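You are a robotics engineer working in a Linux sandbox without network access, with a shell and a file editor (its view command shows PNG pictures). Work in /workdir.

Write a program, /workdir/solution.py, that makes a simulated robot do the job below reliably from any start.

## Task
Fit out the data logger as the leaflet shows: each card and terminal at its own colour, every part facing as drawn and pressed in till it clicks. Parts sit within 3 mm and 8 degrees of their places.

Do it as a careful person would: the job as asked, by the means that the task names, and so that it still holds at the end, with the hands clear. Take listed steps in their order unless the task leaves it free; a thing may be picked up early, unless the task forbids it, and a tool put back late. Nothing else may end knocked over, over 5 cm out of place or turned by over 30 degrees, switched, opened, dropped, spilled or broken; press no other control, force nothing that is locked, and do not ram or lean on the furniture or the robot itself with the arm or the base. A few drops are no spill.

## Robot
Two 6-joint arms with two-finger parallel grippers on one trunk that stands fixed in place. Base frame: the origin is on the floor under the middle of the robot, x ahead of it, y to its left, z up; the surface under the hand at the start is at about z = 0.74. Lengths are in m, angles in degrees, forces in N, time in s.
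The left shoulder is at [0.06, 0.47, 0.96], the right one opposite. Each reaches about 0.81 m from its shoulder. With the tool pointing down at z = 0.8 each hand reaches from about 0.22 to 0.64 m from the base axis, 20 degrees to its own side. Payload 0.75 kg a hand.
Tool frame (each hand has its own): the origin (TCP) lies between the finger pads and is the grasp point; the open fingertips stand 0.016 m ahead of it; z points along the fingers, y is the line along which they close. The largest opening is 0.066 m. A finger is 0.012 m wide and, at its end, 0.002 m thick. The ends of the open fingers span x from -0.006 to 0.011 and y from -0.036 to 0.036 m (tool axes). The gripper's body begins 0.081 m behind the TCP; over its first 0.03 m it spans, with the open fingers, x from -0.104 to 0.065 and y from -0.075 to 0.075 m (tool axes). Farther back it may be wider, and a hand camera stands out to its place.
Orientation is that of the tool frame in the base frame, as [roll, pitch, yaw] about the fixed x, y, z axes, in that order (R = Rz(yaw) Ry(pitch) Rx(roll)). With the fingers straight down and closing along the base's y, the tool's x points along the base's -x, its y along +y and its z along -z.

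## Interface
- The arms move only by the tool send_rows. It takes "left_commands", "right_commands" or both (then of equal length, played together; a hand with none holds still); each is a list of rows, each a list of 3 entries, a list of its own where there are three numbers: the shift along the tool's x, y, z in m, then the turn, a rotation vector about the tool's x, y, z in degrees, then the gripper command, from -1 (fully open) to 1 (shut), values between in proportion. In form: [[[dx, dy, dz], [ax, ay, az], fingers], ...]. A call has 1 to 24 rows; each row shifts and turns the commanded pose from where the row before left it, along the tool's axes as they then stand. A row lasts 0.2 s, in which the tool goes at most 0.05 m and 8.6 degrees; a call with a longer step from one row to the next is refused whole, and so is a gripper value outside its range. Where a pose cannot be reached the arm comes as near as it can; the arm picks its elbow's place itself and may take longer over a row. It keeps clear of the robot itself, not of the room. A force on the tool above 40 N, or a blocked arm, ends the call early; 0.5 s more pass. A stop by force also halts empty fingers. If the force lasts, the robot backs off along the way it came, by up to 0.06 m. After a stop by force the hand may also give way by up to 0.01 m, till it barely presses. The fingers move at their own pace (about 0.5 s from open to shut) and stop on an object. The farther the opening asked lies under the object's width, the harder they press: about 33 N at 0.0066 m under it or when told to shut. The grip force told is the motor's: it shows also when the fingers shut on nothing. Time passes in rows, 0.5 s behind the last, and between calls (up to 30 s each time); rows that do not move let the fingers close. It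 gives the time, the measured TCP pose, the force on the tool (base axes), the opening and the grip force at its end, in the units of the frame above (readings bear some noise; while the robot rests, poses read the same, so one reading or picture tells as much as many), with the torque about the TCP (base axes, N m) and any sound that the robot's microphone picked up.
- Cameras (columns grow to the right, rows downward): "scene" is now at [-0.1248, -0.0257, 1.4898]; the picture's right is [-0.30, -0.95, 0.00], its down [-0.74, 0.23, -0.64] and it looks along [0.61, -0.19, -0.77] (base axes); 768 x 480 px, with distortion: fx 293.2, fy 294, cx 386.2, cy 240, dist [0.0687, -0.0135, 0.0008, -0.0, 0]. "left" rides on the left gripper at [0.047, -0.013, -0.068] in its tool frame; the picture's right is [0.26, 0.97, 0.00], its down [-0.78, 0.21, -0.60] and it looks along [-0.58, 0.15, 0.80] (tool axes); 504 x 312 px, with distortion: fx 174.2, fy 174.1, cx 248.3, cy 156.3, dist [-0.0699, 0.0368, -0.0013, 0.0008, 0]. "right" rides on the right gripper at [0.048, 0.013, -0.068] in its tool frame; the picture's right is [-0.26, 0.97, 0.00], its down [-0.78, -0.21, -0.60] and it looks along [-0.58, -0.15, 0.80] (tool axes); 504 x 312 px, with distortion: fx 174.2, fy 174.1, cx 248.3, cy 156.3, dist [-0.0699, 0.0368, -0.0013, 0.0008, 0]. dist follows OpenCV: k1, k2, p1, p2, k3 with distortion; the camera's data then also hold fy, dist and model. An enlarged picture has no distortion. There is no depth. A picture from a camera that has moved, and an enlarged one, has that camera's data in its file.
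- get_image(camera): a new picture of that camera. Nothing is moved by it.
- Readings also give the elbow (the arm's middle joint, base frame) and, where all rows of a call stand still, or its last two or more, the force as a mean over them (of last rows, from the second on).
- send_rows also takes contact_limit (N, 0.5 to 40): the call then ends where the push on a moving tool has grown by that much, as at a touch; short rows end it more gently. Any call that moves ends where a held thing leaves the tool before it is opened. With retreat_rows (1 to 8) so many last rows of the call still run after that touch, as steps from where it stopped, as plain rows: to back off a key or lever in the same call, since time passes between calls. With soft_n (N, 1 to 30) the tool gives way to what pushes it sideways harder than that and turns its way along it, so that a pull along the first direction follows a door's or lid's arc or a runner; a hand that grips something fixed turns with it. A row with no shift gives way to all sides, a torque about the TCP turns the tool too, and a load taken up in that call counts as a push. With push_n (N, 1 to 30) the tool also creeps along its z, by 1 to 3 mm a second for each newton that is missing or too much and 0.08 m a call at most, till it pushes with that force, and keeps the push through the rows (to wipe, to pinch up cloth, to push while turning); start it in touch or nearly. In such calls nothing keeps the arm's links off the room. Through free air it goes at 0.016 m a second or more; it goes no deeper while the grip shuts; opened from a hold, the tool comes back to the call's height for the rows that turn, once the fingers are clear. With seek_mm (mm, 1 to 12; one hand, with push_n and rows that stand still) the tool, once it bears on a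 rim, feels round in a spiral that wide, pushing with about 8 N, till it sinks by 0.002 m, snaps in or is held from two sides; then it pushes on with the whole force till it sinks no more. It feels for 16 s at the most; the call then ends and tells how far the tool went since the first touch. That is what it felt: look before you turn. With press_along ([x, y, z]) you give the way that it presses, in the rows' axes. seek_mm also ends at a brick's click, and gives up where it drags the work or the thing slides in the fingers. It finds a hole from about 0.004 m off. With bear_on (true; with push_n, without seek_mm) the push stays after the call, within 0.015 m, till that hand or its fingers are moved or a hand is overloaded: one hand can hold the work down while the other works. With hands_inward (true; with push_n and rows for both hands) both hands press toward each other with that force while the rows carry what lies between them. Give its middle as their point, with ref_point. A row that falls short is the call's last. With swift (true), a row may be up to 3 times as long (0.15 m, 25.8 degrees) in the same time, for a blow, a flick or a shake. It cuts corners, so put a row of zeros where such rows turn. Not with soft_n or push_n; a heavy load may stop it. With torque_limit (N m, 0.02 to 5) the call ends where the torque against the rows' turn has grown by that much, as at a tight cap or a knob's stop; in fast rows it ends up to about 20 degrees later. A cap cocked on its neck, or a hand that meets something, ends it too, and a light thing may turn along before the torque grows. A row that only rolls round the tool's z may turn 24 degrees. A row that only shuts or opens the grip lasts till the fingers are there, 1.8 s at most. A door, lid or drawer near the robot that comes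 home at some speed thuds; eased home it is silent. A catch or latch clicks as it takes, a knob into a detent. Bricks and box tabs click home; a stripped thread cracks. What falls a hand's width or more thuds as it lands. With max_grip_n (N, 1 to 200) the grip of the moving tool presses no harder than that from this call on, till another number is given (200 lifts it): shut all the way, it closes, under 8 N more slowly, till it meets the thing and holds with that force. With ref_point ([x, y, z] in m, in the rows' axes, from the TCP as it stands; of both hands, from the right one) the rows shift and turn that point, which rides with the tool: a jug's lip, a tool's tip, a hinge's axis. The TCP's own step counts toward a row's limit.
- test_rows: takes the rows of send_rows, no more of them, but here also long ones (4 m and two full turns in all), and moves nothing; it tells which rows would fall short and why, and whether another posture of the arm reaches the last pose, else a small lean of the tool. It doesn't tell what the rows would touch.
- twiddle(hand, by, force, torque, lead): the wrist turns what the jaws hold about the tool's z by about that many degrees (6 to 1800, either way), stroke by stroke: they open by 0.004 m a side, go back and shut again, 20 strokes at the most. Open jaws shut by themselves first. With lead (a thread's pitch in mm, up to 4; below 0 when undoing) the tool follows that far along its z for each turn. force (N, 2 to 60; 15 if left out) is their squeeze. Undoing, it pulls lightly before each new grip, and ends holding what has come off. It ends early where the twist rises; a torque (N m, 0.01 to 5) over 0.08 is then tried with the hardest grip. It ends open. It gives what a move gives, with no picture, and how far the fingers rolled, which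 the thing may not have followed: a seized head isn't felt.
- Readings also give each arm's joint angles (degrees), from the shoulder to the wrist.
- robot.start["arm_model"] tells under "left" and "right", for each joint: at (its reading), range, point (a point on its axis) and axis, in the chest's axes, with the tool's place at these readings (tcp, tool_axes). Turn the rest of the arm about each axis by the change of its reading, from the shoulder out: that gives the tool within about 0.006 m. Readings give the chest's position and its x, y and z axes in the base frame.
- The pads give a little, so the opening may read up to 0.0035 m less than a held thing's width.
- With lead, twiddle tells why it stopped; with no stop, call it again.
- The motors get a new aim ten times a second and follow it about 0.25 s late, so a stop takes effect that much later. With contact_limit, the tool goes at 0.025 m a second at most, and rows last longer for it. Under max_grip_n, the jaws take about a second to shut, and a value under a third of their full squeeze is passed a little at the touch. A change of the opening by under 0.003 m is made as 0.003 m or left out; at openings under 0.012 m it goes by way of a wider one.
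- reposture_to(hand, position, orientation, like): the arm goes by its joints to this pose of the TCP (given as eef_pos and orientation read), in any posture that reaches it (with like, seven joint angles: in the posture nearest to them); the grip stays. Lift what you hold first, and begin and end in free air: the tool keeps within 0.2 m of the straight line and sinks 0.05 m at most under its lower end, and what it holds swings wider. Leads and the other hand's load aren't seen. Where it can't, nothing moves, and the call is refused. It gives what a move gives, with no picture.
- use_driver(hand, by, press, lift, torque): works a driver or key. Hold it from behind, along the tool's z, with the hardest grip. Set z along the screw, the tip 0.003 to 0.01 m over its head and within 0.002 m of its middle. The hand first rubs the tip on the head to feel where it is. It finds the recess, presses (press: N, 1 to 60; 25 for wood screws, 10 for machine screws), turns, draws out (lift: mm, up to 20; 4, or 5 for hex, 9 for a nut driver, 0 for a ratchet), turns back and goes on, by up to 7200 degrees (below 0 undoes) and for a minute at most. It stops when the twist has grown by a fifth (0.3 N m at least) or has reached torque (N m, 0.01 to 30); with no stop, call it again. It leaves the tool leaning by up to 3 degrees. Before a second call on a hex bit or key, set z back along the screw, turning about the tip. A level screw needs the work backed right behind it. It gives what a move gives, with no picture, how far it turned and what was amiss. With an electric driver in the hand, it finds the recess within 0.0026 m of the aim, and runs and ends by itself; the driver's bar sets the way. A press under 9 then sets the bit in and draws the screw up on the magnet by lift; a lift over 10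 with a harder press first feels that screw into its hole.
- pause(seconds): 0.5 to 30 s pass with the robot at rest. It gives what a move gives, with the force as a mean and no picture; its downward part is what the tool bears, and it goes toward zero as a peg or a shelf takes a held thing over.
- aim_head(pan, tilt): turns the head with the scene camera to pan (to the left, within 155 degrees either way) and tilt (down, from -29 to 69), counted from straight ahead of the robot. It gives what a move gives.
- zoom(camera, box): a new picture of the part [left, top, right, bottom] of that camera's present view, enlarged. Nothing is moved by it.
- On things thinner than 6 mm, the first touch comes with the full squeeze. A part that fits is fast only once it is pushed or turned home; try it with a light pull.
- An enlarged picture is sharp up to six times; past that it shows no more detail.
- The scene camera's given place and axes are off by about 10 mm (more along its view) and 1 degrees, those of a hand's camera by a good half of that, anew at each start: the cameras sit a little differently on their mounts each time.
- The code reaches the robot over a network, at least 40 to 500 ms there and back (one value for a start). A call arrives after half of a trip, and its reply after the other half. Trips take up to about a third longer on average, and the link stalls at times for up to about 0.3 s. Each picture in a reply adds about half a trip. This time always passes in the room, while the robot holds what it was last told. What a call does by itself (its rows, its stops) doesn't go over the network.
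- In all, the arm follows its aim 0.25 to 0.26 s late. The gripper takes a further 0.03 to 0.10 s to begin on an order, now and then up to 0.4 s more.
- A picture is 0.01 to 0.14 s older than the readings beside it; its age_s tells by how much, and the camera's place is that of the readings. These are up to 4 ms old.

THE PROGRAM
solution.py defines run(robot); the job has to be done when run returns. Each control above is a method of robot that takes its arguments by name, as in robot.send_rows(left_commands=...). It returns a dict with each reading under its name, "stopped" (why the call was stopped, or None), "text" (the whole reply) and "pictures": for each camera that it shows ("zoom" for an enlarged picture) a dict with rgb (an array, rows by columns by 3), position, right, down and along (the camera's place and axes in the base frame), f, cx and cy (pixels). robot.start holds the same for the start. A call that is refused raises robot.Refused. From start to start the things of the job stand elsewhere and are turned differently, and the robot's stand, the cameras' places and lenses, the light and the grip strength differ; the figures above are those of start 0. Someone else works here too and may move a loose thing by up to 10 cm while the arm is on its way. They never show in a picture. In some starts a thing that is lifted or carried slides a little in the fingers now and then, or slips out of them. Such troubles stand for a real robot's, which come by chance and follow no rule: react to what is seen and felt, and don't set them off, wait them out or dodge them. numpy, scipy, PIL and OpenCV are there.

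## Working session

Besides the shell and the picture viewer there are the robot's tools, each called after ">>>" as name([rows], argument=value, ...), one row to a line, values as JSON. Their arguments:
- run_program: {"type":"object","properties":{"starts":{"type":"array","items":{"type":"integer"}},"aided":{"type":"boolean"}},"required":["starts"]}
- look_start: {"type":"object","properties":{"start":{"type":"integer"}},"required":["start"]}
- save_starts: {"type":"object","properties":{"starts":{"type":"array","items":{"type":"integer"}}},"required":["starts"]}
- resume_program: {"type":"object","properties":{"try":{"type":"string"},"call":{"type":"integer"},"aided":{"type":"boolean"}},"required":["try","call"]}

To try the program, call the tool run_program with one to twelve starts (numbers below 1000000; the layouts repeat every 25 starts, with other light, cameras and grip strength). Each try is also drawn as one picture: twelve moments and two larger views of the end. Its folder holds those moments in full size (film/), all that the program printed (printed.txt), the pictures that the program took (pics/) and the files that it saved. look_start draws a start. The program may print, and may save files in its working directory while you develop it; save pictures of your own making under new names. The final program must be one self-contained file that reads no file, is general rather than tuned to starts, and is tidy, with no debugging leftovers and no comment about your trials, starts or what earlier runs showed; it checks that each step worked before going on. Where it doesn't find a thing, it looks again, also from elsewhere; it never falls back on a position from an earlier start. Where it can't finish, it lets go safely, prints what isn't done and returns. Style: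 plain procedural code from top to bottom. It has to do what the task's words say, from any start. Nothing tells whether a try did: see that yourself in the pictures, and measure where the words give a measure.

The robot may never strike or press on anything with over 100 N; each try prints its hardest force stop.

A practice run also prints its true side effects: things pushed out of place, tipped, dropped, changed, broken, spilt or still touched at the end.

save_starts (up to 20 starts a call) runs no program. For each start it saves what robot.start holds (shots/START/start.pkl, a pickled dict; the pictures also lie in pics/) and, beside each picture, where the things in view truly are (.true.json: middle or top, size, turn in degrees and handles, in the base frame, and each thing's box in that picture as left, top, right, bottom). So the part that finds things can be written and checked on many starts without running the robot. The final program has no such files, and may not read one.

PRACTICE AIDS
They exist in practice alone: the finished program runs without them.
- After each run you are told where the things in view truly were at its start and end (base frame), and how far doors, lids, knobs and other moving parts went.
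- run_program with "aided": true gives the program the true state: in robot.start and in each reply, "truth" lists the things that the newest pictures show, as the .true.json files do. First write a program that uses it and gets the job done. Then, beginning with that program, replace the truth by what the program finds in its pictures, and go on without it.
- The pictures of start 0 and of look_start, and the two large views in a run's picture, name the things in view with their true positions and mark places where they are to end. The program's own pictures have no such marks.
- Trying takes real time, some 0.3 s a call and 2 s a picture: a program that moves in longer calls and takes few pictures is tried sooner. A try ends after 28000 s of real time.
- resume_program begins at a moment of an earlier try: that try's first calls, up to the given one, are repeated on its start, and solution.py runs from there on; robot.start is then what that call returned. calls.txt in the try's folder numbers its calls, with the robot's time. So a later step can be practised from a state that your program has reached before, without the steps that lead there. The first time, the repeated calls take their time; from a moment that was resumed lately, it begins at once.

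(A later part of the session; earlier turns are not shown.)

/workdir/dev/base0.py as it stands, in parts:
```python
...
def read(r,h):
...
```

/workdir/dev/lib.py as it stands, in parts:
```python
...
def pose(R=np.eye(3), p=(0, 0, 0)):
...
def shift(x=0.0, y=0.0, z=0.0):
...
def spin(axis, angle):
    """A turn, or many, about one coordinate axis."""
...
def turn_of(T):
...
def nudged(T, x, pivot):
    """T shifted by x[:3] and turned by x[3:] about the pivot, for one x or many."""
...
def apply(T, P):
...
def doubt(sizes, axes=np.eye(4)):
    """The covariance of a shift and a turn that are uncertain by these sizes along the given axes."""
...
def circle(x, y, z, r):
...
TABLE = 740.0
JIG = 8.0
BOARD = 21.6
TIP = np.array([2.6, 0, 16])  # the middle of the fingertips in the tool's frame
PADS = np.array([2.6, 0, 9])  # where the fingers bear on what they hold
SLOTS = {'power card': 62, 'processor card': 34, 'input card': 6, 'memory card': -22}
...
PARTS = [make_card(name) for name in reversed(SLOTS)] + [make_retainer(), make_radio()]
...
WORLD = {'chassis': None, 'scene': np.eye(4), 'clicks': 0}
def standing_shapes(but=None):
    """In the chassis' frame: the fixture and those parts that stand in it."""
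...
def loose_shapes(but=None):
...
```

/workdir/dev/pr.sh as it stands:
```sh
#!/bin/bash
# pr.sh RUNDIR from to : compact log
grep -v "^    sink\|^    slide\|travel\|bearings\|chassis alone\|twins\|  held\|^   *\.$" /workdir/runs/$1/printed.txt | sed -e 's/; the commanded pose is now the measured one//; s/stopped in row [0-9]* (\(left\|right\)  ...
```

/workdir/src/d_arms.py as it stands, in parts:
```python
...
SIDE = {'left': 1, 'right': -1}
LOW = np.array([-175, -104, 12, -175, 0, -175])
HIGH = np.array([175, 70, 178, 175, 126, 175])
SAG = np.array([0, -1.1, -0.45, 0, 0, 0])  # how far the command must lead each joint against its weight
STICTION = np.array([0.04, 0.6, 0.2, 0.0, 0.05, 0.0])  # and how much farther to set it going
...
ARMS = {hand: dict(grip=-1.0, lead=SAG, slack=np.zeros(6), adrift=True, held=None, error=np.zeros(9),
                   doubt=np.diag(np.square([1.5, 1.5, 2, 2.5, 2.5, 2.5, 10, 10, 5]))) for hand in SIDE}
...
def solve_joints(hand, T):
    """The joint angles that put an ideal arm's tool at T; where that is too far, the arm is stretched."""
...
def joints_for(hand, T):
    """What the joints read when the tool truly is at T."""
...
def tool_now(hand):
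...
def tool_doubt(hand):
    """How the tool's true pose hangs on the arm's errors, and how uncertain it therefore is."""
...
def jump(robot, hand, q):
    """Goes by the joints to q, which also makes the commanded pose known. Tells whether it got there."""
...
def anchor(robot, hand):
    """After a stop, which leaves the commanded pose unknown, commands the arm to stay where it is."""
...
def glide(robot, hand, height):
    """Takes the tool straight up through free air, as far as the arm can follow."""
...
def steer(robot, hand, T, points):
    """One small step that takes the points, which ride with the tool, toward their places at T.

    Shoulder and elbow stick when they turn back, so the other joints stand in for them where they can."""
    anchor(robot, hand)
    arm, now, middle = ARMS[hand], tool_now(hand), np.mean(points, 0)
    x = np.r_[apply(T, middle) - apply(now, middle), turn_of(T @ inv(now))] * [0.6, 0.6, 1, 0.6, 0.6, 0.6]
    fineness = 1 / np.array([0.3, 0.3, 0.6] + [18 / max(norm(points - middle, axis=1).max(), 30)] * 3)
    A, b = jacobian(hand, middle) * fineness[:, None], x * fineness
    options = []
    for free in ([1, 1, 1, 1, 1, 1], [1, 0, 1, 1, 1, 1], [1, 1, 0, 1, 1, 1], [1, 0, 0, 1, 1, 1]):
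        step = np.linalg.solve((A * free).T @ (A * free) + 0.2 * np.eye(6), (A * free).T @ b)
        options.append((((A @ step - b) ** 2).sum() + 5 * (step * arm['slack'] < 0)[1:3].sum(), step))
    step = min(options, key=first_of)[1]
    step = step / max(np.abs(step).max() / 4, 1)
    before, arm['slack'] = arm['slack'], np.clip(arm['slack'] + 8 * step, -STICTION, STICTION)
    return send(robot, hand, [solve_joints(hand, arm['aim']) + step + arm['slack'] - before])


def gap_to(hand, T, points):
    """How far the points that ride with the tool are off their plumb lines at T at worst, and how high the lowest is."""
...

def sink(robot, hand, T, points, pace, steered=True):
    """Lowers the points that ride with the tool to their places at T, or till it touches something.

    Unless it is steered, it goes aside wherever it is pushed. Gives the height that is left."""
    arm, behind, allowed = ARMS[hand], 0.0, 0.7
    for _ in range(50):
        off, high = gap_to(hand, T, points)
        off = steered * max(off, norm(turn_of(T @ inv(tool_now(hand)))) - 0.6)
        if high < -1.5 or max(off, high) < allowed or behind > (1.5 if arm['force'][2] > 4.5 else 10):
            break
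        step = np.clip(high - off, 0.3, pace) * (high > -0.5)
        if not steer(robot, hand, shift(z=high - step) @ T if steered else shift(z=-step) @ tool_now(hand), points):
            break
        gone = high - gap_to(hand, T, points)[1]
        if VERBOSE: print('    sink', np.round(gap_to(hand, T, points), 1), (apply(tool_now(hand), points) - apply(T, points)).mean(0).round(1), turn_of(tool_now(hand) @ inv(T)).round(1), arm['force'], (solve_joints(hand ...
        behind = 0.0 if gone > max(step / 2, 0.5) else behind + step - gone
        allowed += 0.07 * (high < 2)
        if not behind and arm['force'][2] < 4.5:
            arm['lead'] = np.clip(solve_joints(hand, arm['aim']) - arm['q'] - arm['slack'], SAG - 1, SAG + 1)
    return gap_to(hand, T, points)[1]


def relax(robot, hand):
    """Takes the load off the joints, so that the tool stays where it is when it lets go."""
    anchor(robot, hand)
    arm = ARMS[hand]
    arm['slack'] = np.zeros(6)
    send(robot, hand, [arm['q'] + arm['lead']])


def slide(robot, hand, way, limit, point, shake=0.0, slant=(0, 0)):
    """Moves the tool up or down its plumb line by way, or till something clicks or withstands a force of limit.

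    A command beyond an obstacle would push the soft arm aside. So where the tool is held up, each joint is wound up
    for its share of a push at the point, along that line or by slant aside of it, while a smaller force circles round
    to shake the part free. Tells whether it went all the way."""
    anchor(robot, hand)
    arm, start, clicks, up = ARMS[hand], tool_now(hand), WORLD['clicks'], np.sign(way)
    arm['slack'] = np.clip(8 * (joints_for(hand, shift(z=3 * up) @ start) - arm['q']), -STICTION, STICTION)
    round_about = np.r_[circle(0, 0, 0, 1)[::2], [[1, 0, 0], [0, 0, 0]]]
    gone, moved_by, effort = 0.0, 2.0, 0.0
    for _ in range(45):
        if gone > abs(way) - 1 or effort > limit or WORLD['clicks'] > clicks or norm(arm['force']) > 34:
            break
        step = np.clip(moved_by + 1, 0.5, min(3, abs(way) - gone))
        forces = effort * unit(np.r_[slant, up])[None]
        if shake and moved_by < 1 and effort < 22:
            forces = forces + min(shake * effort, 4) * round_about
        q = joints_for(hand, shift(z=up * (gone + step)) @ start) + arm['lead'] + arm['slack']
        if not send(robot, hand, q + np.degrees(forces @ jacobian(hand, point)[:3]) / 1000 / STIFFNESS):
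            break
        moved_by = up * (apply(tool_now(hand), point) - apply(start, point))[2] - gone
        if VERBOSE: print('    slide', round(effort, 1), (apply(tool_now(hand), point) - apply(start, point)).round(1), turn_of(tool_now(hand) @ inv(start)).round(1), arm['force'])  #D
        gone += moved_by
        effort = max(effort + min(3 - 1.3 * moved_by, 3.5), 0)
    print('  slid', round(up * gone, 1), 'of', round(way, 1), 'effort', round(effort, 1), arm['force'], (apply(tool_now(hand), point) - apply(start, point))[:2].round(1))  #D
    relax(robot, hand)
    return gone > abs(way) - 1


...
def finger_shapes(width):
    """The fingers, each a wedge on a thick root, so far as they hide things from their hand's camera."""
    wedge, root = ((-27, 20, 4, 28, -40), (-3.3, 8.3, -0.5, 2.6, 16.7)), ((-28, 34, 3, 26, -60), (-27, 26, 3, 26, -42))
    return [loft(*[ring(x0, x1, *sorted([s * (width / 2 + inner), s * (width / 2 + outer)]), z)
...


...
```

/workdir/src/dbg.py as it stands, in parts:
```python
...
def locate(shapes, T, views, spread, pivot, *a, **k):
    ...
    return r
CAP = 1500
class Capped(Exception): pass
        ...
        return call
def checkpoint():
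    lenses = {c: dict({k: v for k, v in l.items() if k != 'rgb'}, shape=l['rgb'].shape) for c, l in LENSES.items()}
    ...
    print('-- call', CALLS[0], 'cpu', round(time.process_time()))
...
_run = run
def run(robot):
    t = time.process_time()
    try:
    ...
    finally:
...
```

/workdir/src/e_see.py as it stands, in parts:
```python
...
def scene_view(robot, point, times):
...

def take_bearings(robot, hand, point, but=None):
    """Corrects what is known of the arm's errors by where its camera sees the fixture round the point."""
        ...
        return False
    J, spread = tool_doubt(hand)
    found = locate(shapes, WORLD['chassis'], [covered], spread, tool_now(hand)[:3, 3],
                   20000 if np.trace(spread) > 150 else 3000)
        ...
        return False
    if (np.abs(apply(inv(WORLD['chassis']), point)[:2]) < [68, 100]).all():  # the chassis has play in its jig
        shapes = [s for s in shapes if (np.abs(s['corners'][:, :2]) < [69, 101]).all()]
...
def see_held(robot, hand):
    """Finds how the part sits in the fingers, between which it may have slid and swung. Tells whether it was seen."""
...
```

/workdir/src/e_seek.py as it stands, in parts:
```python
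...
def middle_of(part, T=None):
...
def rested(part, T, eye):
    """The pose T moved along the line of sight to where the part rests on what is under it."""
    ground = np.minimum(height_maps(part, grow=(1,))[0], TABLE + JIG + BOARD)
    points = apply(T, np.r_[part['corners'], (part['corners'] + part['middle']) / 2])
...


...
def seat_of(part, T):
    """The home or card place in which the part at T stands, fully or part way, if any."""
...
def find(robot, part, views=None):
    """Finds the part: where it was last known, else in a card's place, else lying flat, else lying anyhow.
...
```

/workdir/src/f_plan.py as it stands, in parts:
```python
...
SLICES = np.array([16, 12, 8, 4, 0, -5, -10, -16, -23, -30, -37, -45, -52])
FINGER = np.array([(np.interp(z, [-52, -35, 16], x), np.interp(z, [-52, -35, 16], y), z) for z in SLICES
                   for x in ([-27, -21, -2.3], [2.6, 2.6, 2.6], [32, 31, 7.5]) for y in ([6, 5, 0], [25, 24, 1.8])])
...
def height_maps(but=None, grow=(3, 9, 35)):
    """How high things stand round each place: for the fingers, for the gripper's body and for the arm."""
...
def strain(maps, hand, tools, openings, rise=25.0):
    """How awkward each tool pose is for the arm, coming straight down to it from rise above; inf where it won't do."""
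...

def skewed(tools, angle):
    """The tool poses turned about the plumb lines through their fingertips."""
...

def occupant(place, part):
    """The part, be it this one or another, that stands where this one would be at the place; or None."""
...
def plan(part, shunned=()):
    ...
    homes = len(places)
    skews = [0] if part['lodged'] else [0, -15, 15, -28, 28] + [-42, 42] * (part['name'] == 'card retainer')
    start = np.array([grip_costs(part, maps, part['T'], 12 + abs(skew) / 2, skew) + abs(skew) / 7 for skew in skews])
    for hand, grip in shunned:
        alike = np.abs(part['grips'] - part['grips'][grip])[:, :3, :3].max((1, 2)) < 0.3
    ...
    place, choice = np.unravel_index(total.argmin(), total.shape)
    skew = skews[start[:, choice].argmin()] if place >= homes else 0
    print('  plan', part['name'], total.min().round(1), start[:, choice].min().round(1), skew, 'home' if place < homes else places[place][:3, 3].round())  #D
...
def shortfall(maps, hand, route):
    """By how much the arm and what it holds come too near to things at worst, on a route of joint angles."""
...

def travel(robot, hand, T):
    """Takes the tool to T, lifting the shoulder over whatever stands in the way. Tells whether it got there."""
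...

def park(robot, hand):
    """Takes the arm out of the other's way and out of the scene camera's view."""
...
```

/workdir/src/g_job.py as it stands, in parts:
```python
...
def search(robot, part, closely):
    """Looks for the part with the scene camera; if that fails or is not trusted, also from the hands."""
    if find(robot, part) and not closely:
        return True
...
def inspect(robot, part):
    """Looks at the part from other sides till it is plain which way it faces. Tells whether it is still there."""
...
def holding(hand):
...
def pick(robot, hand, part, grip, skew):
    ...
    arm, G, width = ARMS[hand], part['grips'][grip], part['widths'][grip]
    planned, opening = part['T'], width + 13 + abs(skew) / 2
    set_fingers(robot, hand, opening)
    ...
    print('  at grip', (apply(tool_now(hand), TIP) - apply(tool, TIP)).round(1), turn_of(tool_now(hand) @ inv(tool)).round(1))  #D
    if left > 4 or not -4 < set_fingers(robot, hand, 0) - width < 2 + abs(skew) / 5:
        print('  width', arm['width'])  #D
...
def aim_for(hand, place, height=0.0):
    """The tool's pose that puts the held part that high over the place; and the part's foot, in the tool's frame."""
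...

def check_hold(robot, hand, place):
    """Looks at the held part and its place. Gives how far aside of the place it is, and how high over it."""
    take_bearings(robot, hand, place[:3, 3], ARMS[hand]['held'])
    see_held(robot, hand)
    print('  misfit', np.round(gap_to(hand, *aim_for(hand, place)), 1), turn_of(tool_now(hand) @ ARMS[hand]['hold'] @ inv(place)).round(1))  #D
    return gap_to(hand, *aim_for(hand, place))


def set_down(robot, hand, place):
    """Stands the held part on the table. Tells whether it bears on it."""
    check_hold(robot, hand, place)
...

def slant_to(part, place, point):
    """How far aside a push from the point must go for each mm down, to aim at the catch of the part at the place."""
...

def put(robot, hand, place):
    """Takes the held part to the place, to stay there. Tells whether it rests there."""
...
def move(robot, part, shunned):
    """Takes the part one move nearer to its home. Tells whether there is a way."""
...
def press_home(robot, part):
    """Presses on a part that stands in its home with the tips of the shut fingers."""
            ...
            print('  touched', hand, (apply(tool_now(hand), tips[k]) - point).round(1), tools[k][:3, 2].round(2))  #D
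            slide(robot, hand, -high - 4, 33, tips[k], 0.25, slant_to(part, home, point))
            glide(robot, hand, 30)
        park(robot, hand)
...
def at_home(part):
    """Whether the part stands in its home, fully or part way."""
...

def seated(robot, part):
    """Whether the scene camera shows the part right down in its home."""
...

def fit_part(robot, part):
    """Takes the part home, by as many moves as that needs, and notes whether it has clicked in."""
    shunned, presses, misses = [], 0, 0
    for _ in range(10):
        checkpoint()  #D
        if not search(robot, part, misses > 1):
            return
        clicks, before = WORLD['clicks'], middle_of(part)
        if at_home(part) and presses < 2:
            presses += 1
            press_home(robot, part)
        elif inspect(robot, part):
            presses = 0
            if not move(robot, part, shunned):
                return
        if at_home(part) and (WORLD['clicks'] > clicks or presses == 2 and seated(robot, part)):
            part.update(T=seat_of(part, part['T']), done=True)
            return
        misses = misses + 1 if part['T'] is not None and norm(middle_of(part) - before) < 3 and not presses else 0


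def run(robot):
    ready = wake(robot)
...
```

```bash
cd /workdir; python3 - <<'E'
import re
p='src/d_arms.py'; s=open(p).read()
s=s.replace("wedge, root = ((-27, 20, 4, 28, -40), (-3.3, 8.3, -0.5, 2.6, 16.7)), ((-28, 34, 3, 26, -60), (-27, 26, 3, 26, -42))",
 "wedge, root = ((-27, 19, 4, 28, -40), (-3.3, 8.3, -0.5, 2.6, 16.7)), ((-28, 34, 7, 26, -60), (-27, 26, 6, 26, -42))")
s=s.replace('''    options = []
    for free in''','''    command, options = solve_joints(hand, arm['aim']), []
    arm['slack'][1] = min(arm['slack'][1], (command - arm['q'] - SAG)[1] + 0.3)
    for free in''')
s=s.replace("+ 5 * (step * arm['slack'] < 0)[1:3].sum(), step))","+ 5 * (step[1] < 0) + 5 * (step[2] * arm['slack'][2] < 0), step))")
s=s.replace("[solve_joints(hand, arm['aim']) + step + arm['slack'] - before])","[command + step + arm['slack'] - before])")
a=s.index('def sink('); b=s.index('def relax(')
s=s[:a]+'''def bearing(hand):
    """Whether something pushes the tool up with more than the joints' friction would feign."""
    return ARMS[hand]['force'][2] > 4.5


def sink(robot, hand, T, points, pace):
    """Lowers the points that ride with the tool to their places at T, or till it bears. Gives the height that is left."""
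    arm, behind, allowed = ARMS[hand], 0.0, 0.7
    for _ in range(50):
        off, high = gap_to(hand, T, points)
        off = max(off, norm(turn_of(T @ inv(tool_now(hand)))) - 0.6)
        if high < -1.5 or max(off, high) < allowed or behind > (1.5 if bearing(hand) else 10):
            break
        step = np.clip(high - off, 0.3, pace) * (high > -0.5)
        if not steer(robot, hand, shift(z=high - step) @ T, points):
            break
        gone = high - gap_to(hand, T, points)[1]
        trace('sink', hand, T, points)  #D
        behind = 0.0 if gone > max(step / 2, 0.5) else behind + step - gone
        allowed += 0.07 * (high < 2)
        if not behind and not bearing(hand):
            arm['lead'] = np.clip(solve_joints(hand, arm['aim']) - arm['q'] - arm['slack'], SAG - 1, SAG + 1)
    return gap_to(hand, T, points)[1]


def feel(robot, hand, T, points):
    """Lowers the points to their places at T. Where they bear on a rim, it leads them round in a widening spiral."""
    touches = 0
    for _ in range(25):
        high = gap_to(hand, T, points)[1]
        touches += bearing(hand)
        if high < 0.5 or touches > 12:
            break
        aside = circle(0, 0, 0, np.clip(touches / 4 - 0.5, 0, 2))[3 * touches % 16]
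        if not steer(robot, hand, shift(*aside) @ shift(z=high - (0.2 if bearing(hand) else 1.8)) @ T, points):
            break
        trace('feel', hand, T, points)  #D


'''+s[b:]
s=s.replace('''    arm['slack'] = np.clip(8 * (joints_for(hand, shift(z=3 * up) @ start) - arm['q']), -STICTION, STICTION)
''','''    lead = solve_joints(hand, arm['aim']) - arm['q'] - arm['slack']
    arm['slack'] = np.clip(8 * (joints_for(hand, shift(z=3 * up) @ start) - arm['q']), -STICTION, STICTION)
''')
s=s.replace("(gone + step)) @ start) + arm['lead'] + arm['slack']","(gone + step)) @ start) + lead + arm['slack']")
s=s.replace("gone, moved_by, effort = 0.0, 2.0, 0.0","gone, moved_by, effort = 0.0, 2.0 * (up > 0), 0.0")
open(p,'w').write(s)

p='src/f_plan.py'; s=open(p).read()
a=s.index('FINGER = '); b=s.index('BODY = ')
s=s[:a]+'''FINGER = np.array([(np.interp(z, [-52, -43, -35, 16], x), np.interp(z, [-52, -35, 16], y), z) for z in SLICES
                   for x in ([-28, -25, -20, -2.3], [2.6] * 4, [32, 28, 20, 7.5]) for y in ([6, 5, 0], [25, 24, 1.8])])
SKEWS = [(0, 0), *product((-28, -15, 15, 28), [0]), *product([0], (-20, -10, 10, 20)), *product((-15, 15), (-14, 14))]
'''+s[b:]
a=s.index('def skewed('); b=s.index('def occupant(')
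s=s[:a]+'''def skewed(tools, skew):
    """The tool poses turned about their fingertips: by one angle round the plumb line and by another out of level."""
    turns = Rotation.from_rotvec([0, 0, skew[0]] + skew[1] * np.cross(tools[..., :3, 1], [0, 0, 1]), degrees=True)
    tips = apply(tools, TIP)
    return pose(turns.as_matrix(), tips - turns.apply(tips) + [0, 0, abs(skew[1]) / 12]) @ tools


def spare_for(skew):
    """By how much the fingers open wider than the part."""
    return 12 + abs(skew[0]) / 2 + abs(skew[1]) / 6


def grip_costs(part, maps, T, spare, skew=(0, 0)):
    """For each hand and each grip, the cost of holding the part at T with the fingers opening by spare."""
    level = np.flatnonzero(np.abs(part['grips'][:, :3, 1] @ T[2, :3]) < 0.4)
    costs = np.full((2, len(part['grips'])), np.inf)
    for k, hand in enumerate(SIDE):
        if len(level):
            tools = skewed(T @ part['grips'][level], skew)
            costs[k, level] = strain(maps, hand, tools, np.minimum(part['widths'][level] + spare, 66))
    return (costs + part['costs'] / 2 + abs(skew[0]) / 6 + abs(skew[1]) / 5).ravel()


'''+s[b:]
s=s.replace('''    skews = [0] if part['lodged'] else [0, -15, 15, -28, 28] + [-42, 42] * (part['name'] == 'card retainer')
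    start = np.array([grip_costs(part, maps, part['T'], 12 + abs(skew) / 2, skew) + abs(skew) / 7 for skew in skews])
''','''    skews = SKEWS[:1] if part['lodged'] else SKEWS
    start = np.array([grip_costs(part, maps, part['T'], spare_for(skew), skew) for skew in skews])
''')
s=s.replace("skew = skews[start[:, choice].argmin()] if place >= homes else 0","skew = skews[start[:, choice].argmin() if place >= homes else 0]")
a=s.index('def travel('); b=s.index('def park(')
s=s[:a]+'''def route_to(hand, goal, least):
    """Joint angles that lead to the goal by way of two lifted postures; None if there is no room for any."""
    start, maps, routes = ARMS[hand]['q'], height_maps(ARMS[hand]['held']), []
    lifts = [(lift, bend * lift) for lift in (0, 5, 11, 20, 32) if lift >= least for bend in (0, 0.7)[:1 + (lift > 5)]]
    for pair in sorted(product(lifts, lifts), key=lambda pair: np.sum(np.multiply(pair, [1, 0.2]))):
        route = np.array([start, start, goal, goal])
        share = np.clip((route[1:3, 1] + 32) / (np.array(pair)[:, 0] + 1e-6), 0, 1)
        route[1:3, 1:3] += share[:, None] * pair * [-1, 1]
        routes.append((shortfall(maps, hand, route), route))
        if routes[-1][0] < 1:
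            break
    short, route = min(routes, key=first_of)
    print('  travel', hand, goal.round(), 'lift', (route[1:3, 1:3] - route[[0, 3], 1:3]).round().ravel(), 'short', round(short, 1))  #D
    if short < 25:
        return [q for a, b in zip(route, route[1:])
                for q in np.linspace(a, b, int(np.ceil((np.abs(b - a) / [45, 45, 45, 90, 90, 120]).max())) + 1)[1:]]


def travel(robot, hand, T):
    """Takes the tool to T over whatever stands in the way, by a higher route if one is refused. Tells if it is there."""
    goal = joints_for(hand, T)
    if ((goal > LOW) & (goal < HIGH + 4)).all():
        anchor(robot, hand)
        for least in (0, 11, 20):
            route = route_to(hand, goal, least)
            if route is not None and all(jump(robot, hand, q) for q in route):
                return True
            if route is None or ARMS[hand]['adrift']:
                break
    return False


'''+s[b:]
open(p,'w').write(s)

p='src/e_seek.py'; s=open(p).read()
s=s.replace("ground = np.minimum(height_maps(part, grow=(1,))[0], TABLE + JIG + BOARD)","ground = cv2.erode(np.minimum(height_maps(part, grow=(1,))[0], TABLE + JIG + BOARD), np.ones((3, 3)))")
open(p,'w').write(s)

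p='src/e_see.py'; s=open(p).read()
s=s.replace('''def take_bearings(''','''def track_chassis(robot):
    """Looks whether the jig, which stands loose, has been pushed aside, and takes along what stands in it."""
    middle = WORLD['chassis'][:3, 3]
    view = dict(scene_view(robot, middle + [0, 20, 20], 4), cover=loose_shapes())
    found = locate(standing_shapes(), WORLD['chassis'], [view], doubt([4, 4, 0.1, 0.03, 0.03, 1]), middle, 3000)
    x = found['x'] * [1, 1, 0, 0, 0, 1]
    if found['score'] > 0.35 and norm(x * [1, 1, 0, 0, 0, 3]) > 1.5:
        print('  jig moved', x.round(1), round(found['score'], 2))  #D
        WORLD['chassis'] = nudged(WORLD['chassis'], x, middle)
        for part in PARTS:
            if part['lodged']:
                part['T'] = nudged(part['T'], x, middle)
        for arm in ARMS.values():
            arm['doubt'][6:, 6:] += np.outer(x[:3], x[:3])


def take_bearings(''')
a=s.index("    J, spread = tool_doubt(hand)\n"); b=s.index("    if (np.abs(apply(inv(WORLD['chassis']), point)")
s=s[:a]+'''    known = arm['doubt']
    for pushed in (0, 8):
        arm['doubt'] = known + np.diag([0, 0, 0, 0, 0, 0, 1, 1, 0.1]) * pushed ** 2
        J, spread = tool_doubt(hand)
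        found = locate(shapes, WORLD['chassis'], [covered], spread, tool_now(hand)[:3, 3],
                       20000 if np.trace(spread) > 120 else 3000)
        print('  bearings', hand, found['x'].round(1), round(found['score'], 2), 'prior', np.sqrt(np.diag(spread)).round(1))  #D
        if found['score'] > 0.35:
            break
    else:
        arm['doubt'] = known
        return False
'''+s[b:]
open(p,'w').write(s)

p='src/g_job.py'; s=open(p).read()
s=s.replace('''    if find(robot, part) and not closely:''','''    track_chassis(robot)
    if find(robot, part) and not closely:''')
s=s.replace("width + 13 + abs(skew) / 2","width + spare_for(skew) + 1").replace("2 + abs(skew) / 5","2 + norm(skew) / 5")
a=s.index('def check_hold('); b=s.index('def set_down(')
s=s[:a]+'''def check_hold(robot, hand, place):
    """Looks at the held part and its place. Gives how far aside of it the part's foot is, and its corners' heights."""
    take_bearings(robot, hand, place[:3, 3], ARMS[hand]['held'])
    see_held(robot, hand)
    T, foot = aim_for(hand, place)
    print('  misfit', np.round(gap_to(hand, T, foot), 1), turn_of(tool_now(hand) @ ARMS[hand]['hold'] @ inv(place)).round(1))  #D
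    return gap_to(hand, T, foot)[0], (apply(tool_now(hand), foot) - apply(T, foot))[:, 2]


'''+s[b:]
a=s.index('def slant_to('); b=s.index('def put(')
s=s[:a]+'''def slant_to(part, T, point):
    """How far aside a push from the point must go for each mm down, to aim at the part's catch and set it upright."""
    way = apply(T, part['catch']) - point
    tilt = T[:2, 2] * np.sign(T[2, 2])
    return np.clip(way[:2] / -way[2] - 6 * tilt, -0.6, 0.6) * (part['name'] in SLOTS)


def insert(robot, hand, place, home):
    """Leads the held part into the place, and presses it in if that is its home. Tells whether it stands in it."""
    arm, part = ARMS[hand], ARMS[hand]['held']
    rim, clicks, presses = part['depth'] if home else 21, WORLD['clicks'], 0
    for _ in range(16):
        if not holding(hand) or WORLD['clicks'] > clicks:
            break
        off, heights = check_hold(robot, hand, place)
        if heights.min() > rim + 13 or heights.min() > rim + 5 and off > 4:
            sink(robot, hand, *aim_for(hand, place, rim + 9), 7)
        elif heights.min() > rim + 2:
            sink(robot, hand, *aim_for(hand, place, rim + 2), 2.5)
            feel(robot, hand, *aim_for(hand, place, 0.6 * rim))
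        elif off > 3.5 or heights.max() > 0.85 * rim:
            relax(robot, hand)
            if not slide(robot, hand, max(rim + 4 - heights.min(), 2), 12, PADS, 0.7):
                return True
            glide(robot, hand, 15)
        else:
            high = sink(robot, hand, *aim_for(hand, place @ spin(1, 0.5 * (part['name'] in SLOTS))), 2.5)
            print('  sunk to', np.round(gap_to(hand, *aim_for(hand, place)), 1), arm['force'])  #D
            pads = apply(tool_now(hand), PADS)
            if not home or WORLD['clicks'] > clicks or norm((apply(place, part['catch']) - pads)[:2]) > 38:
                relax(robot, hand)
                return True
            slide(robot, hand, -high - 8, 22 + 4 * presses, PADS, 0.4, slant_to(part, place, pads))
            presses += 1
            if WORLD['clicks'] > clicks or presses > 2 or not slide(robot, hand, 9, 12, PADS, 0.7):
                return True
    return WORLD['clicks'] > clicks


'''+s[b:]
s=s.replace('''            slide(robot, hand, -high - 4, 33, tips[k], 0.25, slant_to(part, home, point))
''','''            if WORLD['clicks'] == clicks:
                slide(robot, hand, -high - 4, 30, tips[k], 0.25, slant_to(part, part['T'], point))
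''')
a=s.index('def seated('); b=s.index('def run(')
s=s[:a]+'''def fit_part(robot, part):
    """Takes the part home, by as many moves as that needs, and notes whether it has clicked in."""
    clicks, shunned, presses, misses = WORLD['clicks'], [], 0, 0
    for _ in range(10):
        checkpoint()  #D
        if not search(robot, part, misses > 1):
            return
        before = middle_of(part)
        if at_home(part) and presses < 2:
            presses += 1
            press_home(robot, part)
        elif inspect(robot, part):
            presses = 0
            if not move(robot, part, shunned):
                return
        if at_home(part) and WORLD['clicks'] > clicks:
            part.update(T=seat_of(part, part['T']), done=True)
            return
        misses = misses + 1 if part['T'] is not None and norm(middle_of(part) - before) < 3 and not presses else 0


'''+s[b:]
open(p,'w').write(s)

p='src/dbg.py'; s=open(p).read()
s=s.replace("CAP = 1500","CAP = 2400")
s=s.replace("def checkpoint():",'''def trace(tag, hand, T, points):
    arm = ARMS[hand]
    print('    ' + tag, np.round(gap_to(hand, T, points), 1), (apply(tool_now(hand), points) - apply(T, points)).mean(0).round(1), turn_of(tool_now(hand) @ inv(T)).round(1), arm['force'], (solve_joints(hand, arm['aim']) - arm['q']).round(1))
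def checkpoint():''')
open(p,'w').write(s)
E
sed -i 's/"^    sink\\|^    slide/"^    sink\\|^    feel\\|^    slide/' dev/pr.sh; src/build.sh; cat dev/p1.py
```

```text
unused globals ['make_card', 'make_terminal']
from s2 import *
R={}
for k in (0,1):R.update(pickle.load(open(f's2_{k}.pkl','rb')))
C0=None
for r,s in [x for x in SETS if x[1] in eval(sys.argv[1])]:
    C=WORLD['chassis']=load(r,s)['WORLD']['chassis']
    ARMS['left']['error'][6:]=ARMS['right']['error'][6:]=C[:3,3]-[543,{0:-45,3:-45,5:-45,8:-45,7:-95}.get(s,5),748]
    for p,y in zip(PARTS[:4],(222,142,262,182)):p.update(T=C@shift(y=y),lodged=True)
    for p in PARTS[4:]:p.update(T=R[s,p['name']][0],lodged=False)
    print('start',s,C[:3,3])
    for p in PARTS:
        out=[]
        for k in range(5):
            t=time.time();m=plan(p)
            if m is None: out.append('NONE');break
            hand,g,sk,place,home=m
            a,b=skewed(p['T']@p['grips'][g],sk),place@p['grips'][g]
            out.append(f"{hand[0]} w{p['widths'][g]:.0f} sk{sk} sh {joints_for(hand,a)[1]:.0f}>{joints_for(hand,b)[1]:.0f} lean {np.degrees(np.arccos(-a[2,2])):.0f}>{np.degrees(np.arccos(-b[2,2])):.0f} el {joints_for(hand,a)[2]:.0f}>{joints_for(hand,b)[2]:.0f} {time.time()-t:.0f}s")
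            p['T']=place;p['lodged']=seat_of(p,place) is not None
            if home:break
        p.update(T=C@p['homes'][0],lodged=True)
        print('  ',p['name'][:9],' | '.join(out),flush=True)
```

```bash
cd /workdir; ls; ls src dev; wc -l src/*.py; cat src/build.sh
```

```text
dev
old
pics
runs
shots
solution.py
src
start0
v
dev:
base0.py
c1.py
c2.py
c3.py
dv.py
e1.py
e2.py
e3.py
e4.py
e5.py
e6.py
ex.py
ex2.py
ex3.py
ex4.py
ex5.py
f0.pkl
f1.py
f2.py
f3.py
fc.py
fz.py
g0.pkl
geo.py
groups.pkl
kin.py
kin0.py
lib.py
lib0.py
m1.py
m2.py
m3.py
m4.pkl
m4.py
m5.py
m6.py
mk.sh
p1.py
pr.sh
r1.py
s1.py
s2.py
s2_0.pkl
s2_1.pkl
s3.py
sheet.py
show.py
tri0.py
undef.py
x1.py
x2.py
x3.py
x4.py
x5.py
x6.py
x7.py
xb.py
z.py

src:
a_shapes.py
b_things.py
build.sh
c_vision.py
d_arms.py
dbg.py
e_see.py
e_seek.py
f_plan.py
g_job.py
t0.py
t1.py
t2.py
t3.py
t4.py
  153 src/a_shapes.py
  134 src/b_things.py
  199 src/c_vision.py
  287 src/d_arms.py
   66 src/dbg.py
  173 src/e_see.py
  220 src/e_seek.py
  203 src/f_plan.py
  274 src/g_job.py
   18 src/t0.py
   59 src/t1.py
   55 src/t2.py
   40 src/t3.py
   51 src/t4.py
 1932 total
#!/bin/bash
# build.sh [job file]: dev build;  build.sh final: tidy build;  build.sh resume RUNDIR CALL
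cd /workdir/src
cat [a-f]_*.py > ../dev/lib.py
if [ "$1" = final ]; then cat [a-g]_*.py | grep -v '#D$' > ../solution.py
elif [ "$1" = resume ]; then cat [a-g]_*.py dbg.py > ../solution.py
python3 -c "
import pickle,base64
print('RESUME =',repr(($3,base64.b64encode(pickle.load(open('/workdir/runs/$2/log.pkl','rb'))['MARKS'][$3]).decode())))" >> ../solution.py
else cat [a-f]_*.py ${1:-g_job.py} dbg.py > ../solution.py; fi
python3 -c "import ast;ast.parse(open('/workdir/solution.py').read())"
python3 ../dev/undef.py
```

```bash
cd /workdir; cat src/a_shapes.py src/b_things.py
```

```text
"""Fits out the data logger: four cards, the retainer, the radio and three terminals.

Every thing is known by its shape and is found by laying that shape's edges on the cameras' pictures. A planner
chooses the hand and the grip, and sets a part down on the way where no single grip serves. Lengths are in mm,
angles in degrees, poses are 4 x 4 matrices in the base frame.
"""
from itertools import product

import cv2
import numpy as np
from numpy.linalg import inv, norm
from scipy.spatial import cKDTree
from scipy.spatial.transform import Rotation

RANDOM = np.random.default_rng(0)


# ---------------------------------------------------------------- poses

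def pose(R=np.eye(3), p=(0, 0, 0)):
    T = np.tile(np.eye(4), np.shape(R)[:-2] + (1, 1))
    T[..., :3, :3] = R
    T[..., :3, 3] = p
    return T


def shift(x=0.0, y=0.0, z=0.0):
    return pose(p=(x, y, z))


def spin(axis, angle):
    """A turn, or many, about one coordinate axis."""
    a = np.radians(angle)
    i, j = (axis + 1) % 3, (axis + 2) % 3
    T = np.tile(np.eye(4), np.shape(a) + (1, 1))
    T[..., i, i] = T[..., j, j] = np.cos(a)
    T[..., j, i], T[..., i, j] = np.sin(a), -np.sin(a)
    return T


def turn_of(T):
    return Rotation.from_matrix(T[..., :3, :3]).as_rotvec(degrees=True)


def nudged(T, x, pivot):
    """T shifted by x[:3] and turned by x[3:] about the pivot, for one x or many."""
    R = Rotation.from_rotvec(x[..., 3:], degrees=True).as_matrix()
    return pose(R, pivot + x[..., :3] - R @ pivot) @ T


def apply(T, P):
    P = np.asarray(P, float)
    moved_points = P @ np.swapaxes(T[..., :3, :3], -1, -2)
    return moved_points + (T[..., None, :3, 3] if T.ndim > 2 and P.ndim > 1 else T[..., :3, 3])


def unit(v):
    return v / np.maximum(norm(v, axis=-1, keepdims=True), 1e-12)


def first_of(row):
    return row[0]


def doubt(sizes, axes=np.eye(4)):
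    """The covariance of a shift and a turn that are uncertain by these sizes along the given axes."""
    R = np.kron(np.eye(2), axes[:3, :3])
    return R @ np.diag(np.square(sizes)) @ R.T


# ---------------------------------------------------------------- shapes

def ring(x0, x1, y0, y1, z, r=0.0):
    """A rectangle at height z, anticlockwise, with corners of radius r."""
    if r == 0:
        return np.array([[x1, y1, z], [x0, y1, z], [x0, y0, z], [x1, y0, z]], float)
    corners = [(x1 - r, y1 - r), (x0 + r, y1 - r), (x0 + r, y0 + r), (x1 - r, y0 + r)]
    return np.array([[x + r * np.cos(a), y + r * np.sin(a), z] for k, (x, y) in enumerate(corners)
                     for a in np.radians(90 * k + np.arange(0, 91, 30))])


def circle(x, y, z, r):
    a = np.radians(np.arange(0, 360, 22.5))
    return np.c_[x + r * np.cos(a), y + r * np.sin(a), np.full(len(a), z)]


def loft(*rings):
    """A convex solid through rings of equally many corners, given from the bottom up."""
    V = np.array(rings, float)
    W = np.roll(V, -1, 1)
    side = unit(np.cross(W[1:] - V[:-1], V[1:] - W[:-1]))
    caps = unit(np.cross(V, W).sum(1)[[0, -1]]) * [[-1], [1]]
    n = V.shape[1]
    around = np.concatenate([np.tile(caps[0], (1, n, 1)), side, np.tile(caps[1], (1, n, 1))])
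    edges = np.concatenate([np.stack([V, W, around[:-1], around[1:]], 2).reshape(-1, 4, 3),
                            np.stack([V[:-1], V[1:], np.roll(side, 1, 1), side], 2).reshape(-1, 4, 3)])
    normals = np.r_[side.reshape(-1, 3), caps]
    corners = V.reshape(-1, 3)
    return dict(edges=edges, sharp=(edges[:, 2] * edges[:, 3]).sum(1) < 0.8, corners=corners,
                planes=np.c_[normals, -(normals @ corners.T).max(1)])


def box(x0, x1, y0, y1, z0, z1, r=0.0):
    return loft(ring(x0, x1, y0, y1, z0, r), ring(x0, x1, y0, y1, z1, r))


def rod(x, y, r, z0, z1):
    return loft(circle(x, y, z0, r), circle(x, y, z1, r))


def pebble(x0, x1, y0, y1, z0, z1, r):
    """A box with all its edges rounded."""
    steps = [(r - r * np.sin(a), r - r * np.cos(a)) for a in np.radians([10, 37, 63, 90])]
    levels = [(z0 + dz, e) for e, dz in steps] + [(z1 - dz, e) for e, dz in steps[::-1]]
    return loft(*[ring(x0 + e, x1 - e, y0 + e, y1 - e, z, r - e) for z, e in levels])


def line(points, normal=(0, 0, 1)):
    """A line through the points that is seen from the side of the normal and hides nothing."""
    V = np.array(points, float)
    n = np.tile(normal, (len(V) - 1, 1))
    return dict(edges=np.stack([V[:-1], V[1:], n, n], 1), sharp=np.ones(len(n), bool), corners=V, planes=None)


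def mark(outline):
    """An outline drawn on a top face. Its short normal keeps it out of grazing views."""
    return line(np.r_[outline, outline[:1]], (0, 0, 0.1))


def moved(shapes, T):
    out = []
    for s in shapes:
        edges = s['edges'] @ T[:3, :3].T
        edges[:, :2] += T[:3, 3]
        planes = None if s['planes'] is None else s['planes'] @ inv(T)
        out.append(dict(s, edges=edges, corners=apply(T, s['corners']), planes=planes))
    return out


def wall(x0, x1, y0, y1, z0, z1, cut_x, cut_y):
    """A box whose top is bevelled at x1 and at y0."""
    return loft(ring(x0, x1, y0, y1, z0), ring(x0, x1, y0, y1, z1 - cut_x - cut_y),
                ring(x0, x1 - cut_x, y0 + cut_y, y1, z1))


def pocket(x, y, hx, hy, thick, z0, z1, lead, cheek=None):
    """Walls with a lead-in round an opening of half sizes hx, hy; with cheek, the long sides are only stubs."""
    spans = [(-hx, hx)] if cheek is None else [(-hx, cheek - hx), (hx - cheek, hx)]
    walls = [wall(-hx - thick, -hx, -hy - thick, hy + thick, z0, z1, lead, 0)]
    walls += [wall(a, b, hy, hy + thick, z0, z1, 0, lead) for a, b in spans]
    return moved(walls + moved(walls, spin(2, 180)), shift(x, y))


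# ---------------------------------------------------------------- the things of the job
# The chassis' frame has its origin on the jig under the middle of the chassis, x to the rear and y to the left.

TABLE = 740.0
JIG = 8.0
BOARD = 21.6
TIP = np.array([2.6, 0, 16])  # the middle of the fingertips in the tool's frame
PADS = np.array([2.6, 0, 9])  # where the fingers bear on what they hold
SLOTS = {'power card': 62, 'processor card': 34, 'input card': 6, 'memory card': -22}
RACK = (142, 182, 222, 262)
SOCKETS = {'two way terminal': (2, 62), 'three way terminal': (3, 18), 'four way terminal': (4, -34)}
# The logarithms of red and of blue against green, beside those of the grey jig.
TINTS = {'table': (-0.27, 0.23), 'power card': (0.95, 0), 'processor card': (0.23, 0.65), 'input card': (-0.68, -0.38),
         'memory card': (0.2, -1.1), 'card retainer': (0.02, -0.04), 'radio module': (-0.52, 0.5),
         'two way terminal': (0.6, -0.75), 'three way terminal': (-0.57, -0.54), 'four way terminal': (0, -0.02)}


def fixture_shapes():
    """The jig with its rack, and the empty chassis on it."""
    shapes = [box(-128, 111.5, -300, 300, -JIG, 0, 10), box(-68, 68, -100, 100, 0, 20, 5),
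              box(-65, 65, -96.5, 96.5, 20, BOARD, 4), box(-47, -37, -81, -71, BOARD, 23)]
    rim = [box(-72.5, -69.5, -104.4, 104.4, 0, 4.2), box(-69.5, 69.5, -104.4, -101.4, 0, 4.2)]
    shapes += rim + moved(rim, spin(2, 180))
    shapes += [mark(circle(x, y, BOARD, 2.4)) for x in (-59, 59) for y in (-91, 91)]
    for y in SLOTS.values():
        shapes += [box(-29, -21, y - 8, y + 8, BOARD, 22.6)] + pocket(30, y, 15.5, 1.3, 3, BOARD, 28.6, 1.2)
        shapes += pocket(20, y, 35.25, 1.3, 4, BOARD, 51.7, 2, 4.75)
    for y in RACK:
        shapes += pocket(0, y, 35.25, 1.3, 4, 0, 22, 2, 4.75)
    for y in (86, -46):
        shapes += [rod(44, y, 5, BOARD, 82.1), loft(circle(44, y, 82.1, 2.5), circle(44, y, 88.3, 2.5),
                                                    circle(44, y, 89.3, 1.5))]
    for ways, y in SOCKETS.values():
        shapes += pocket(-50, y, 6.4, 3.75 * ways + 0.4, 2, BOARD, 29.3, 1)
    return shapes + pocket(28, -76, 15.4, 10.4, 2, BOARD, 26.8, 1)


def grips_across(axis, width, points, cost=0.0):
    """Tool poses in a part's frame that close along one of its axes with the fingertips at one of the points."""
    across = (spin(2, 90), np.eye(4), spin(0, 90))[axis]
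    return [(shift(*p) @ across @ spin(1, angle) @ spin(2, flip) @ shift(*-TIP), width, cost)
            for p in points for angle in range(0, 360, 6) for flip in (0, 180)]


def resting(shapes, middle, up):
    """The pose in which a part lies on the plane z = 0 with that side up and its middle over the origin."""
    T = pose(Rotation.align_vectors([[0, 0, 1]], [unit(np.array(up, float))])[0].as_matrix()) @ shift(*-middle)
    return shift(z=-min(apply(T, s['corners'])[:, 2].min() for s in shapes)) @ T


def make_part(name, shapes, middle, homes, depth, grips, ups, presses, catch=(0, 0, -1000)):
    """The first of the shapes has the part's colour. homes: where it may end. depth: how far it goes in. ups: the
    sides that can lie up. presses: where a finger presses it home. catch: where a push must aim not to wedge it.
    rough: the shapes by which it is looked for. twins: the turns that leave those the same, and that only its holes
    tell apart."""
    middle = np.array(middle, float)
    return dict(name=name, shapes=shapes, middle=middle, homes=homes, depth=depth, presses=presses, catch=catch,
                grips=np.array([g[0] for g in grips]), widths=np.array([g[1] for g in grips]),
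                costs=np.array([g[2] for g in grips]), rests=[resting(shapes, middle, up) for up in ups],
                corners=np.concatenate([s['corners'] for s in shapes] + [[middle]]), rough=shapes, twins=[np.eye(4)],
                T=None, lodged=False, done=False, votes=[], margin=np.inf)


def make_card(name):
    shapes = [pebble(-28, 4, -7, 7, 56, 74, 2), box(-35, 35, -0.8, 0.8, 5.4, 60), box(-5, 25, -0.8, 0.8, 0, 5.4),
              mark(ring(-25.5, 1.5, -4, 4, 74.1))]
    grips = [grip for grip in grips_across(1, 14, [(-1, 0, 62)]) if grip[0][0, 2] > 0.1]
    grips += grips_across(1, 14, [(-8, 0, 62)], 0.4) + grips_across(1, 14, [(-18, 0, 62)], 1.5)
    grips += grips_across(0, 32, [(-12, 0, 66)], 3.0)
    return make_part(name, shapes, (-4, 0, 48), [shift(20, SLOTS[name], BOARD)], 24.7, grips,
                     [(0, 1, 0.1), (0, -1, 0.1)], [(-3, 0, 74)], (10, 0, 5))


def make_retainer():
    holes = [mark(circle(0, y, 10, 2.7)) for y in (-66, 66)]
    shapes = [box(-7, 7, -73, 73, 0, 10, 3)] + holes + moved(holes, shift(z=10) @ spin(1, 180))
    turns = [np.eye(4)] + [shift(z=5) @ spin(axis, 180) @ shift(z=-5) for axis in range(3)]
    grips = sum((grips_across(0, 14, [(0, y, 5)], (y / 45) ** 2) for y in (-66, -54, -40, -20, 0, 20, 40, 54, 66)), [])
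    return make_part('card retainer', shapes, (0, 0, 5), [shift(44, 20, 82.1) @ T for T in turns], 7.2, grips,
                     [(0, 0, 1), (1, 0, 0)], [(0, 0, 10), (0, -50, 10), (0, 50, 10)])


def make_radio():
    antenna = loft(circle(11, 0, 24.2, 2.9), circle(11, 0, 25.7, 3.9), circle(11, 0, 47, 3.9), circle(11, 0, 48.5, 2.9))
    shapes = [pebble(-18, 18, -12, 12, 7.3, 19.4, 2), box(-15, 15, -10, 10, 0, 7.3), box(-14, 4, -9, 9, 19.4, 20.4),
              rod(11, 0, 2.9, 19.4, 24.2), antenna]
    grips = grips_across(0, 36, [(0, 0, 12.5)]) + grips_across(1, 24, [(0, 0, 12.5)])
    grips += grips_across(2, 20.4, [(-6, 0, 10.2)], 1.0)
    grips += [(shift(11, 0, 36) @ spin(2, a) @ G, width, cost) for a in range(0, 180, 15)
              for G, width, cost in grips_across(0, 8, [(0, 0, 0)], 5.0) if G[2, 2] < -0.3]
    return make_part('radio module', shapes, (0, 0, 12), [shift(28, -76, BOARD)], 5.2, grips,
                     [(0, 0, 1), (0, 1, 0), (0, -1, 0), (1, 0, 0), (-1, 0, 0)], [(-4, 0, 20.4)])


def make_terminal(name):
    ways, y = SOCKETS[name]
    w = 3.75 * ways
    shapes = [loft(ring(-5.3, 5.3, 0.7 - w, w - 0.7, 0), ring(-6, 6, -w, w, 0.7), ring(-6, 6, -w, w, 20)),
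              box(-4, 6, -w, w, 20, 23)]
    for s in shapes:
        real = (s['edges'][:, :2, 2] != 20).any(1) | (s['edges'][:, :2, 0] < 0).all(1)
        s.update(edges=s['edges'][real], sharp=s['sharp'][real])
    holes = []
    for place in 7.5 * np.arange(ways) - w + 3.75:
        holes += [mark(circle(1, place, 23, 2.65))] + moved([mark(ring(10.8, 14.1, place - 1.5, place + 1.5, 6))], spin(1, -90))
    grips = grips_across(1, 2 * w, [(0, 0, 14)]) + grips_across(0, 12, [(0, 0, 14)], 0.5)
    grips += grips_across(2, 23, [(0.5, 0, 11.5)], 0.5)
    part = make_part(name, shapes + holes, (0, 0, 11.5), [shift(-50, y, BOARD)], 7.7, grips,
                     [(0, 0, 1), (1, 0, 0), (0, 1, 0)], [(1, 0, 23)])
    turns = [spin(0, a) @ spin(2, b) for a in range(0, 360, 90 if ways == 3 else 180) for b in (0, 180)]
    return dict(part, rough=[box(-6, 6, -w, w, 0, 23)], holes=holes, twins=shift(z=11.5) @ turns @ shift(z=-11.5))


FIXTURE = fixture_shapes()
PARTS = [make_card(name) for name in reversed(SLOTS)] + [make_retainer(), make_radio()]
PARTS += [make_terminal(name) for name in SOCKETS]
CARD_PLACES = np.array([shift(y=y) for y in RACK] + [shift(20, y, BOARD + 6) for y in SLOTS.values()])  # unclicked
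WORLD = {'chassis': None, 'scene': np.eye(4), 'clicks': 0}


def standing_shapes(but=None):
    """In the chassis' frame: the fixture and those parts that stand in it."""
    shapes = list(FIXTURE)
    for part in PARTS:
        if part is not but and part['lodged']:
            shapes += moved(part['shapes'], inv(WORLD['chassis']) @ part['T'])
    return shapes


def loose_shapes(but=None):
    return [s for part in PARTS if part is not but and part['T'] is not None and not part['lodged']
            for s in moved(part['shapes'], part['T'])]
```

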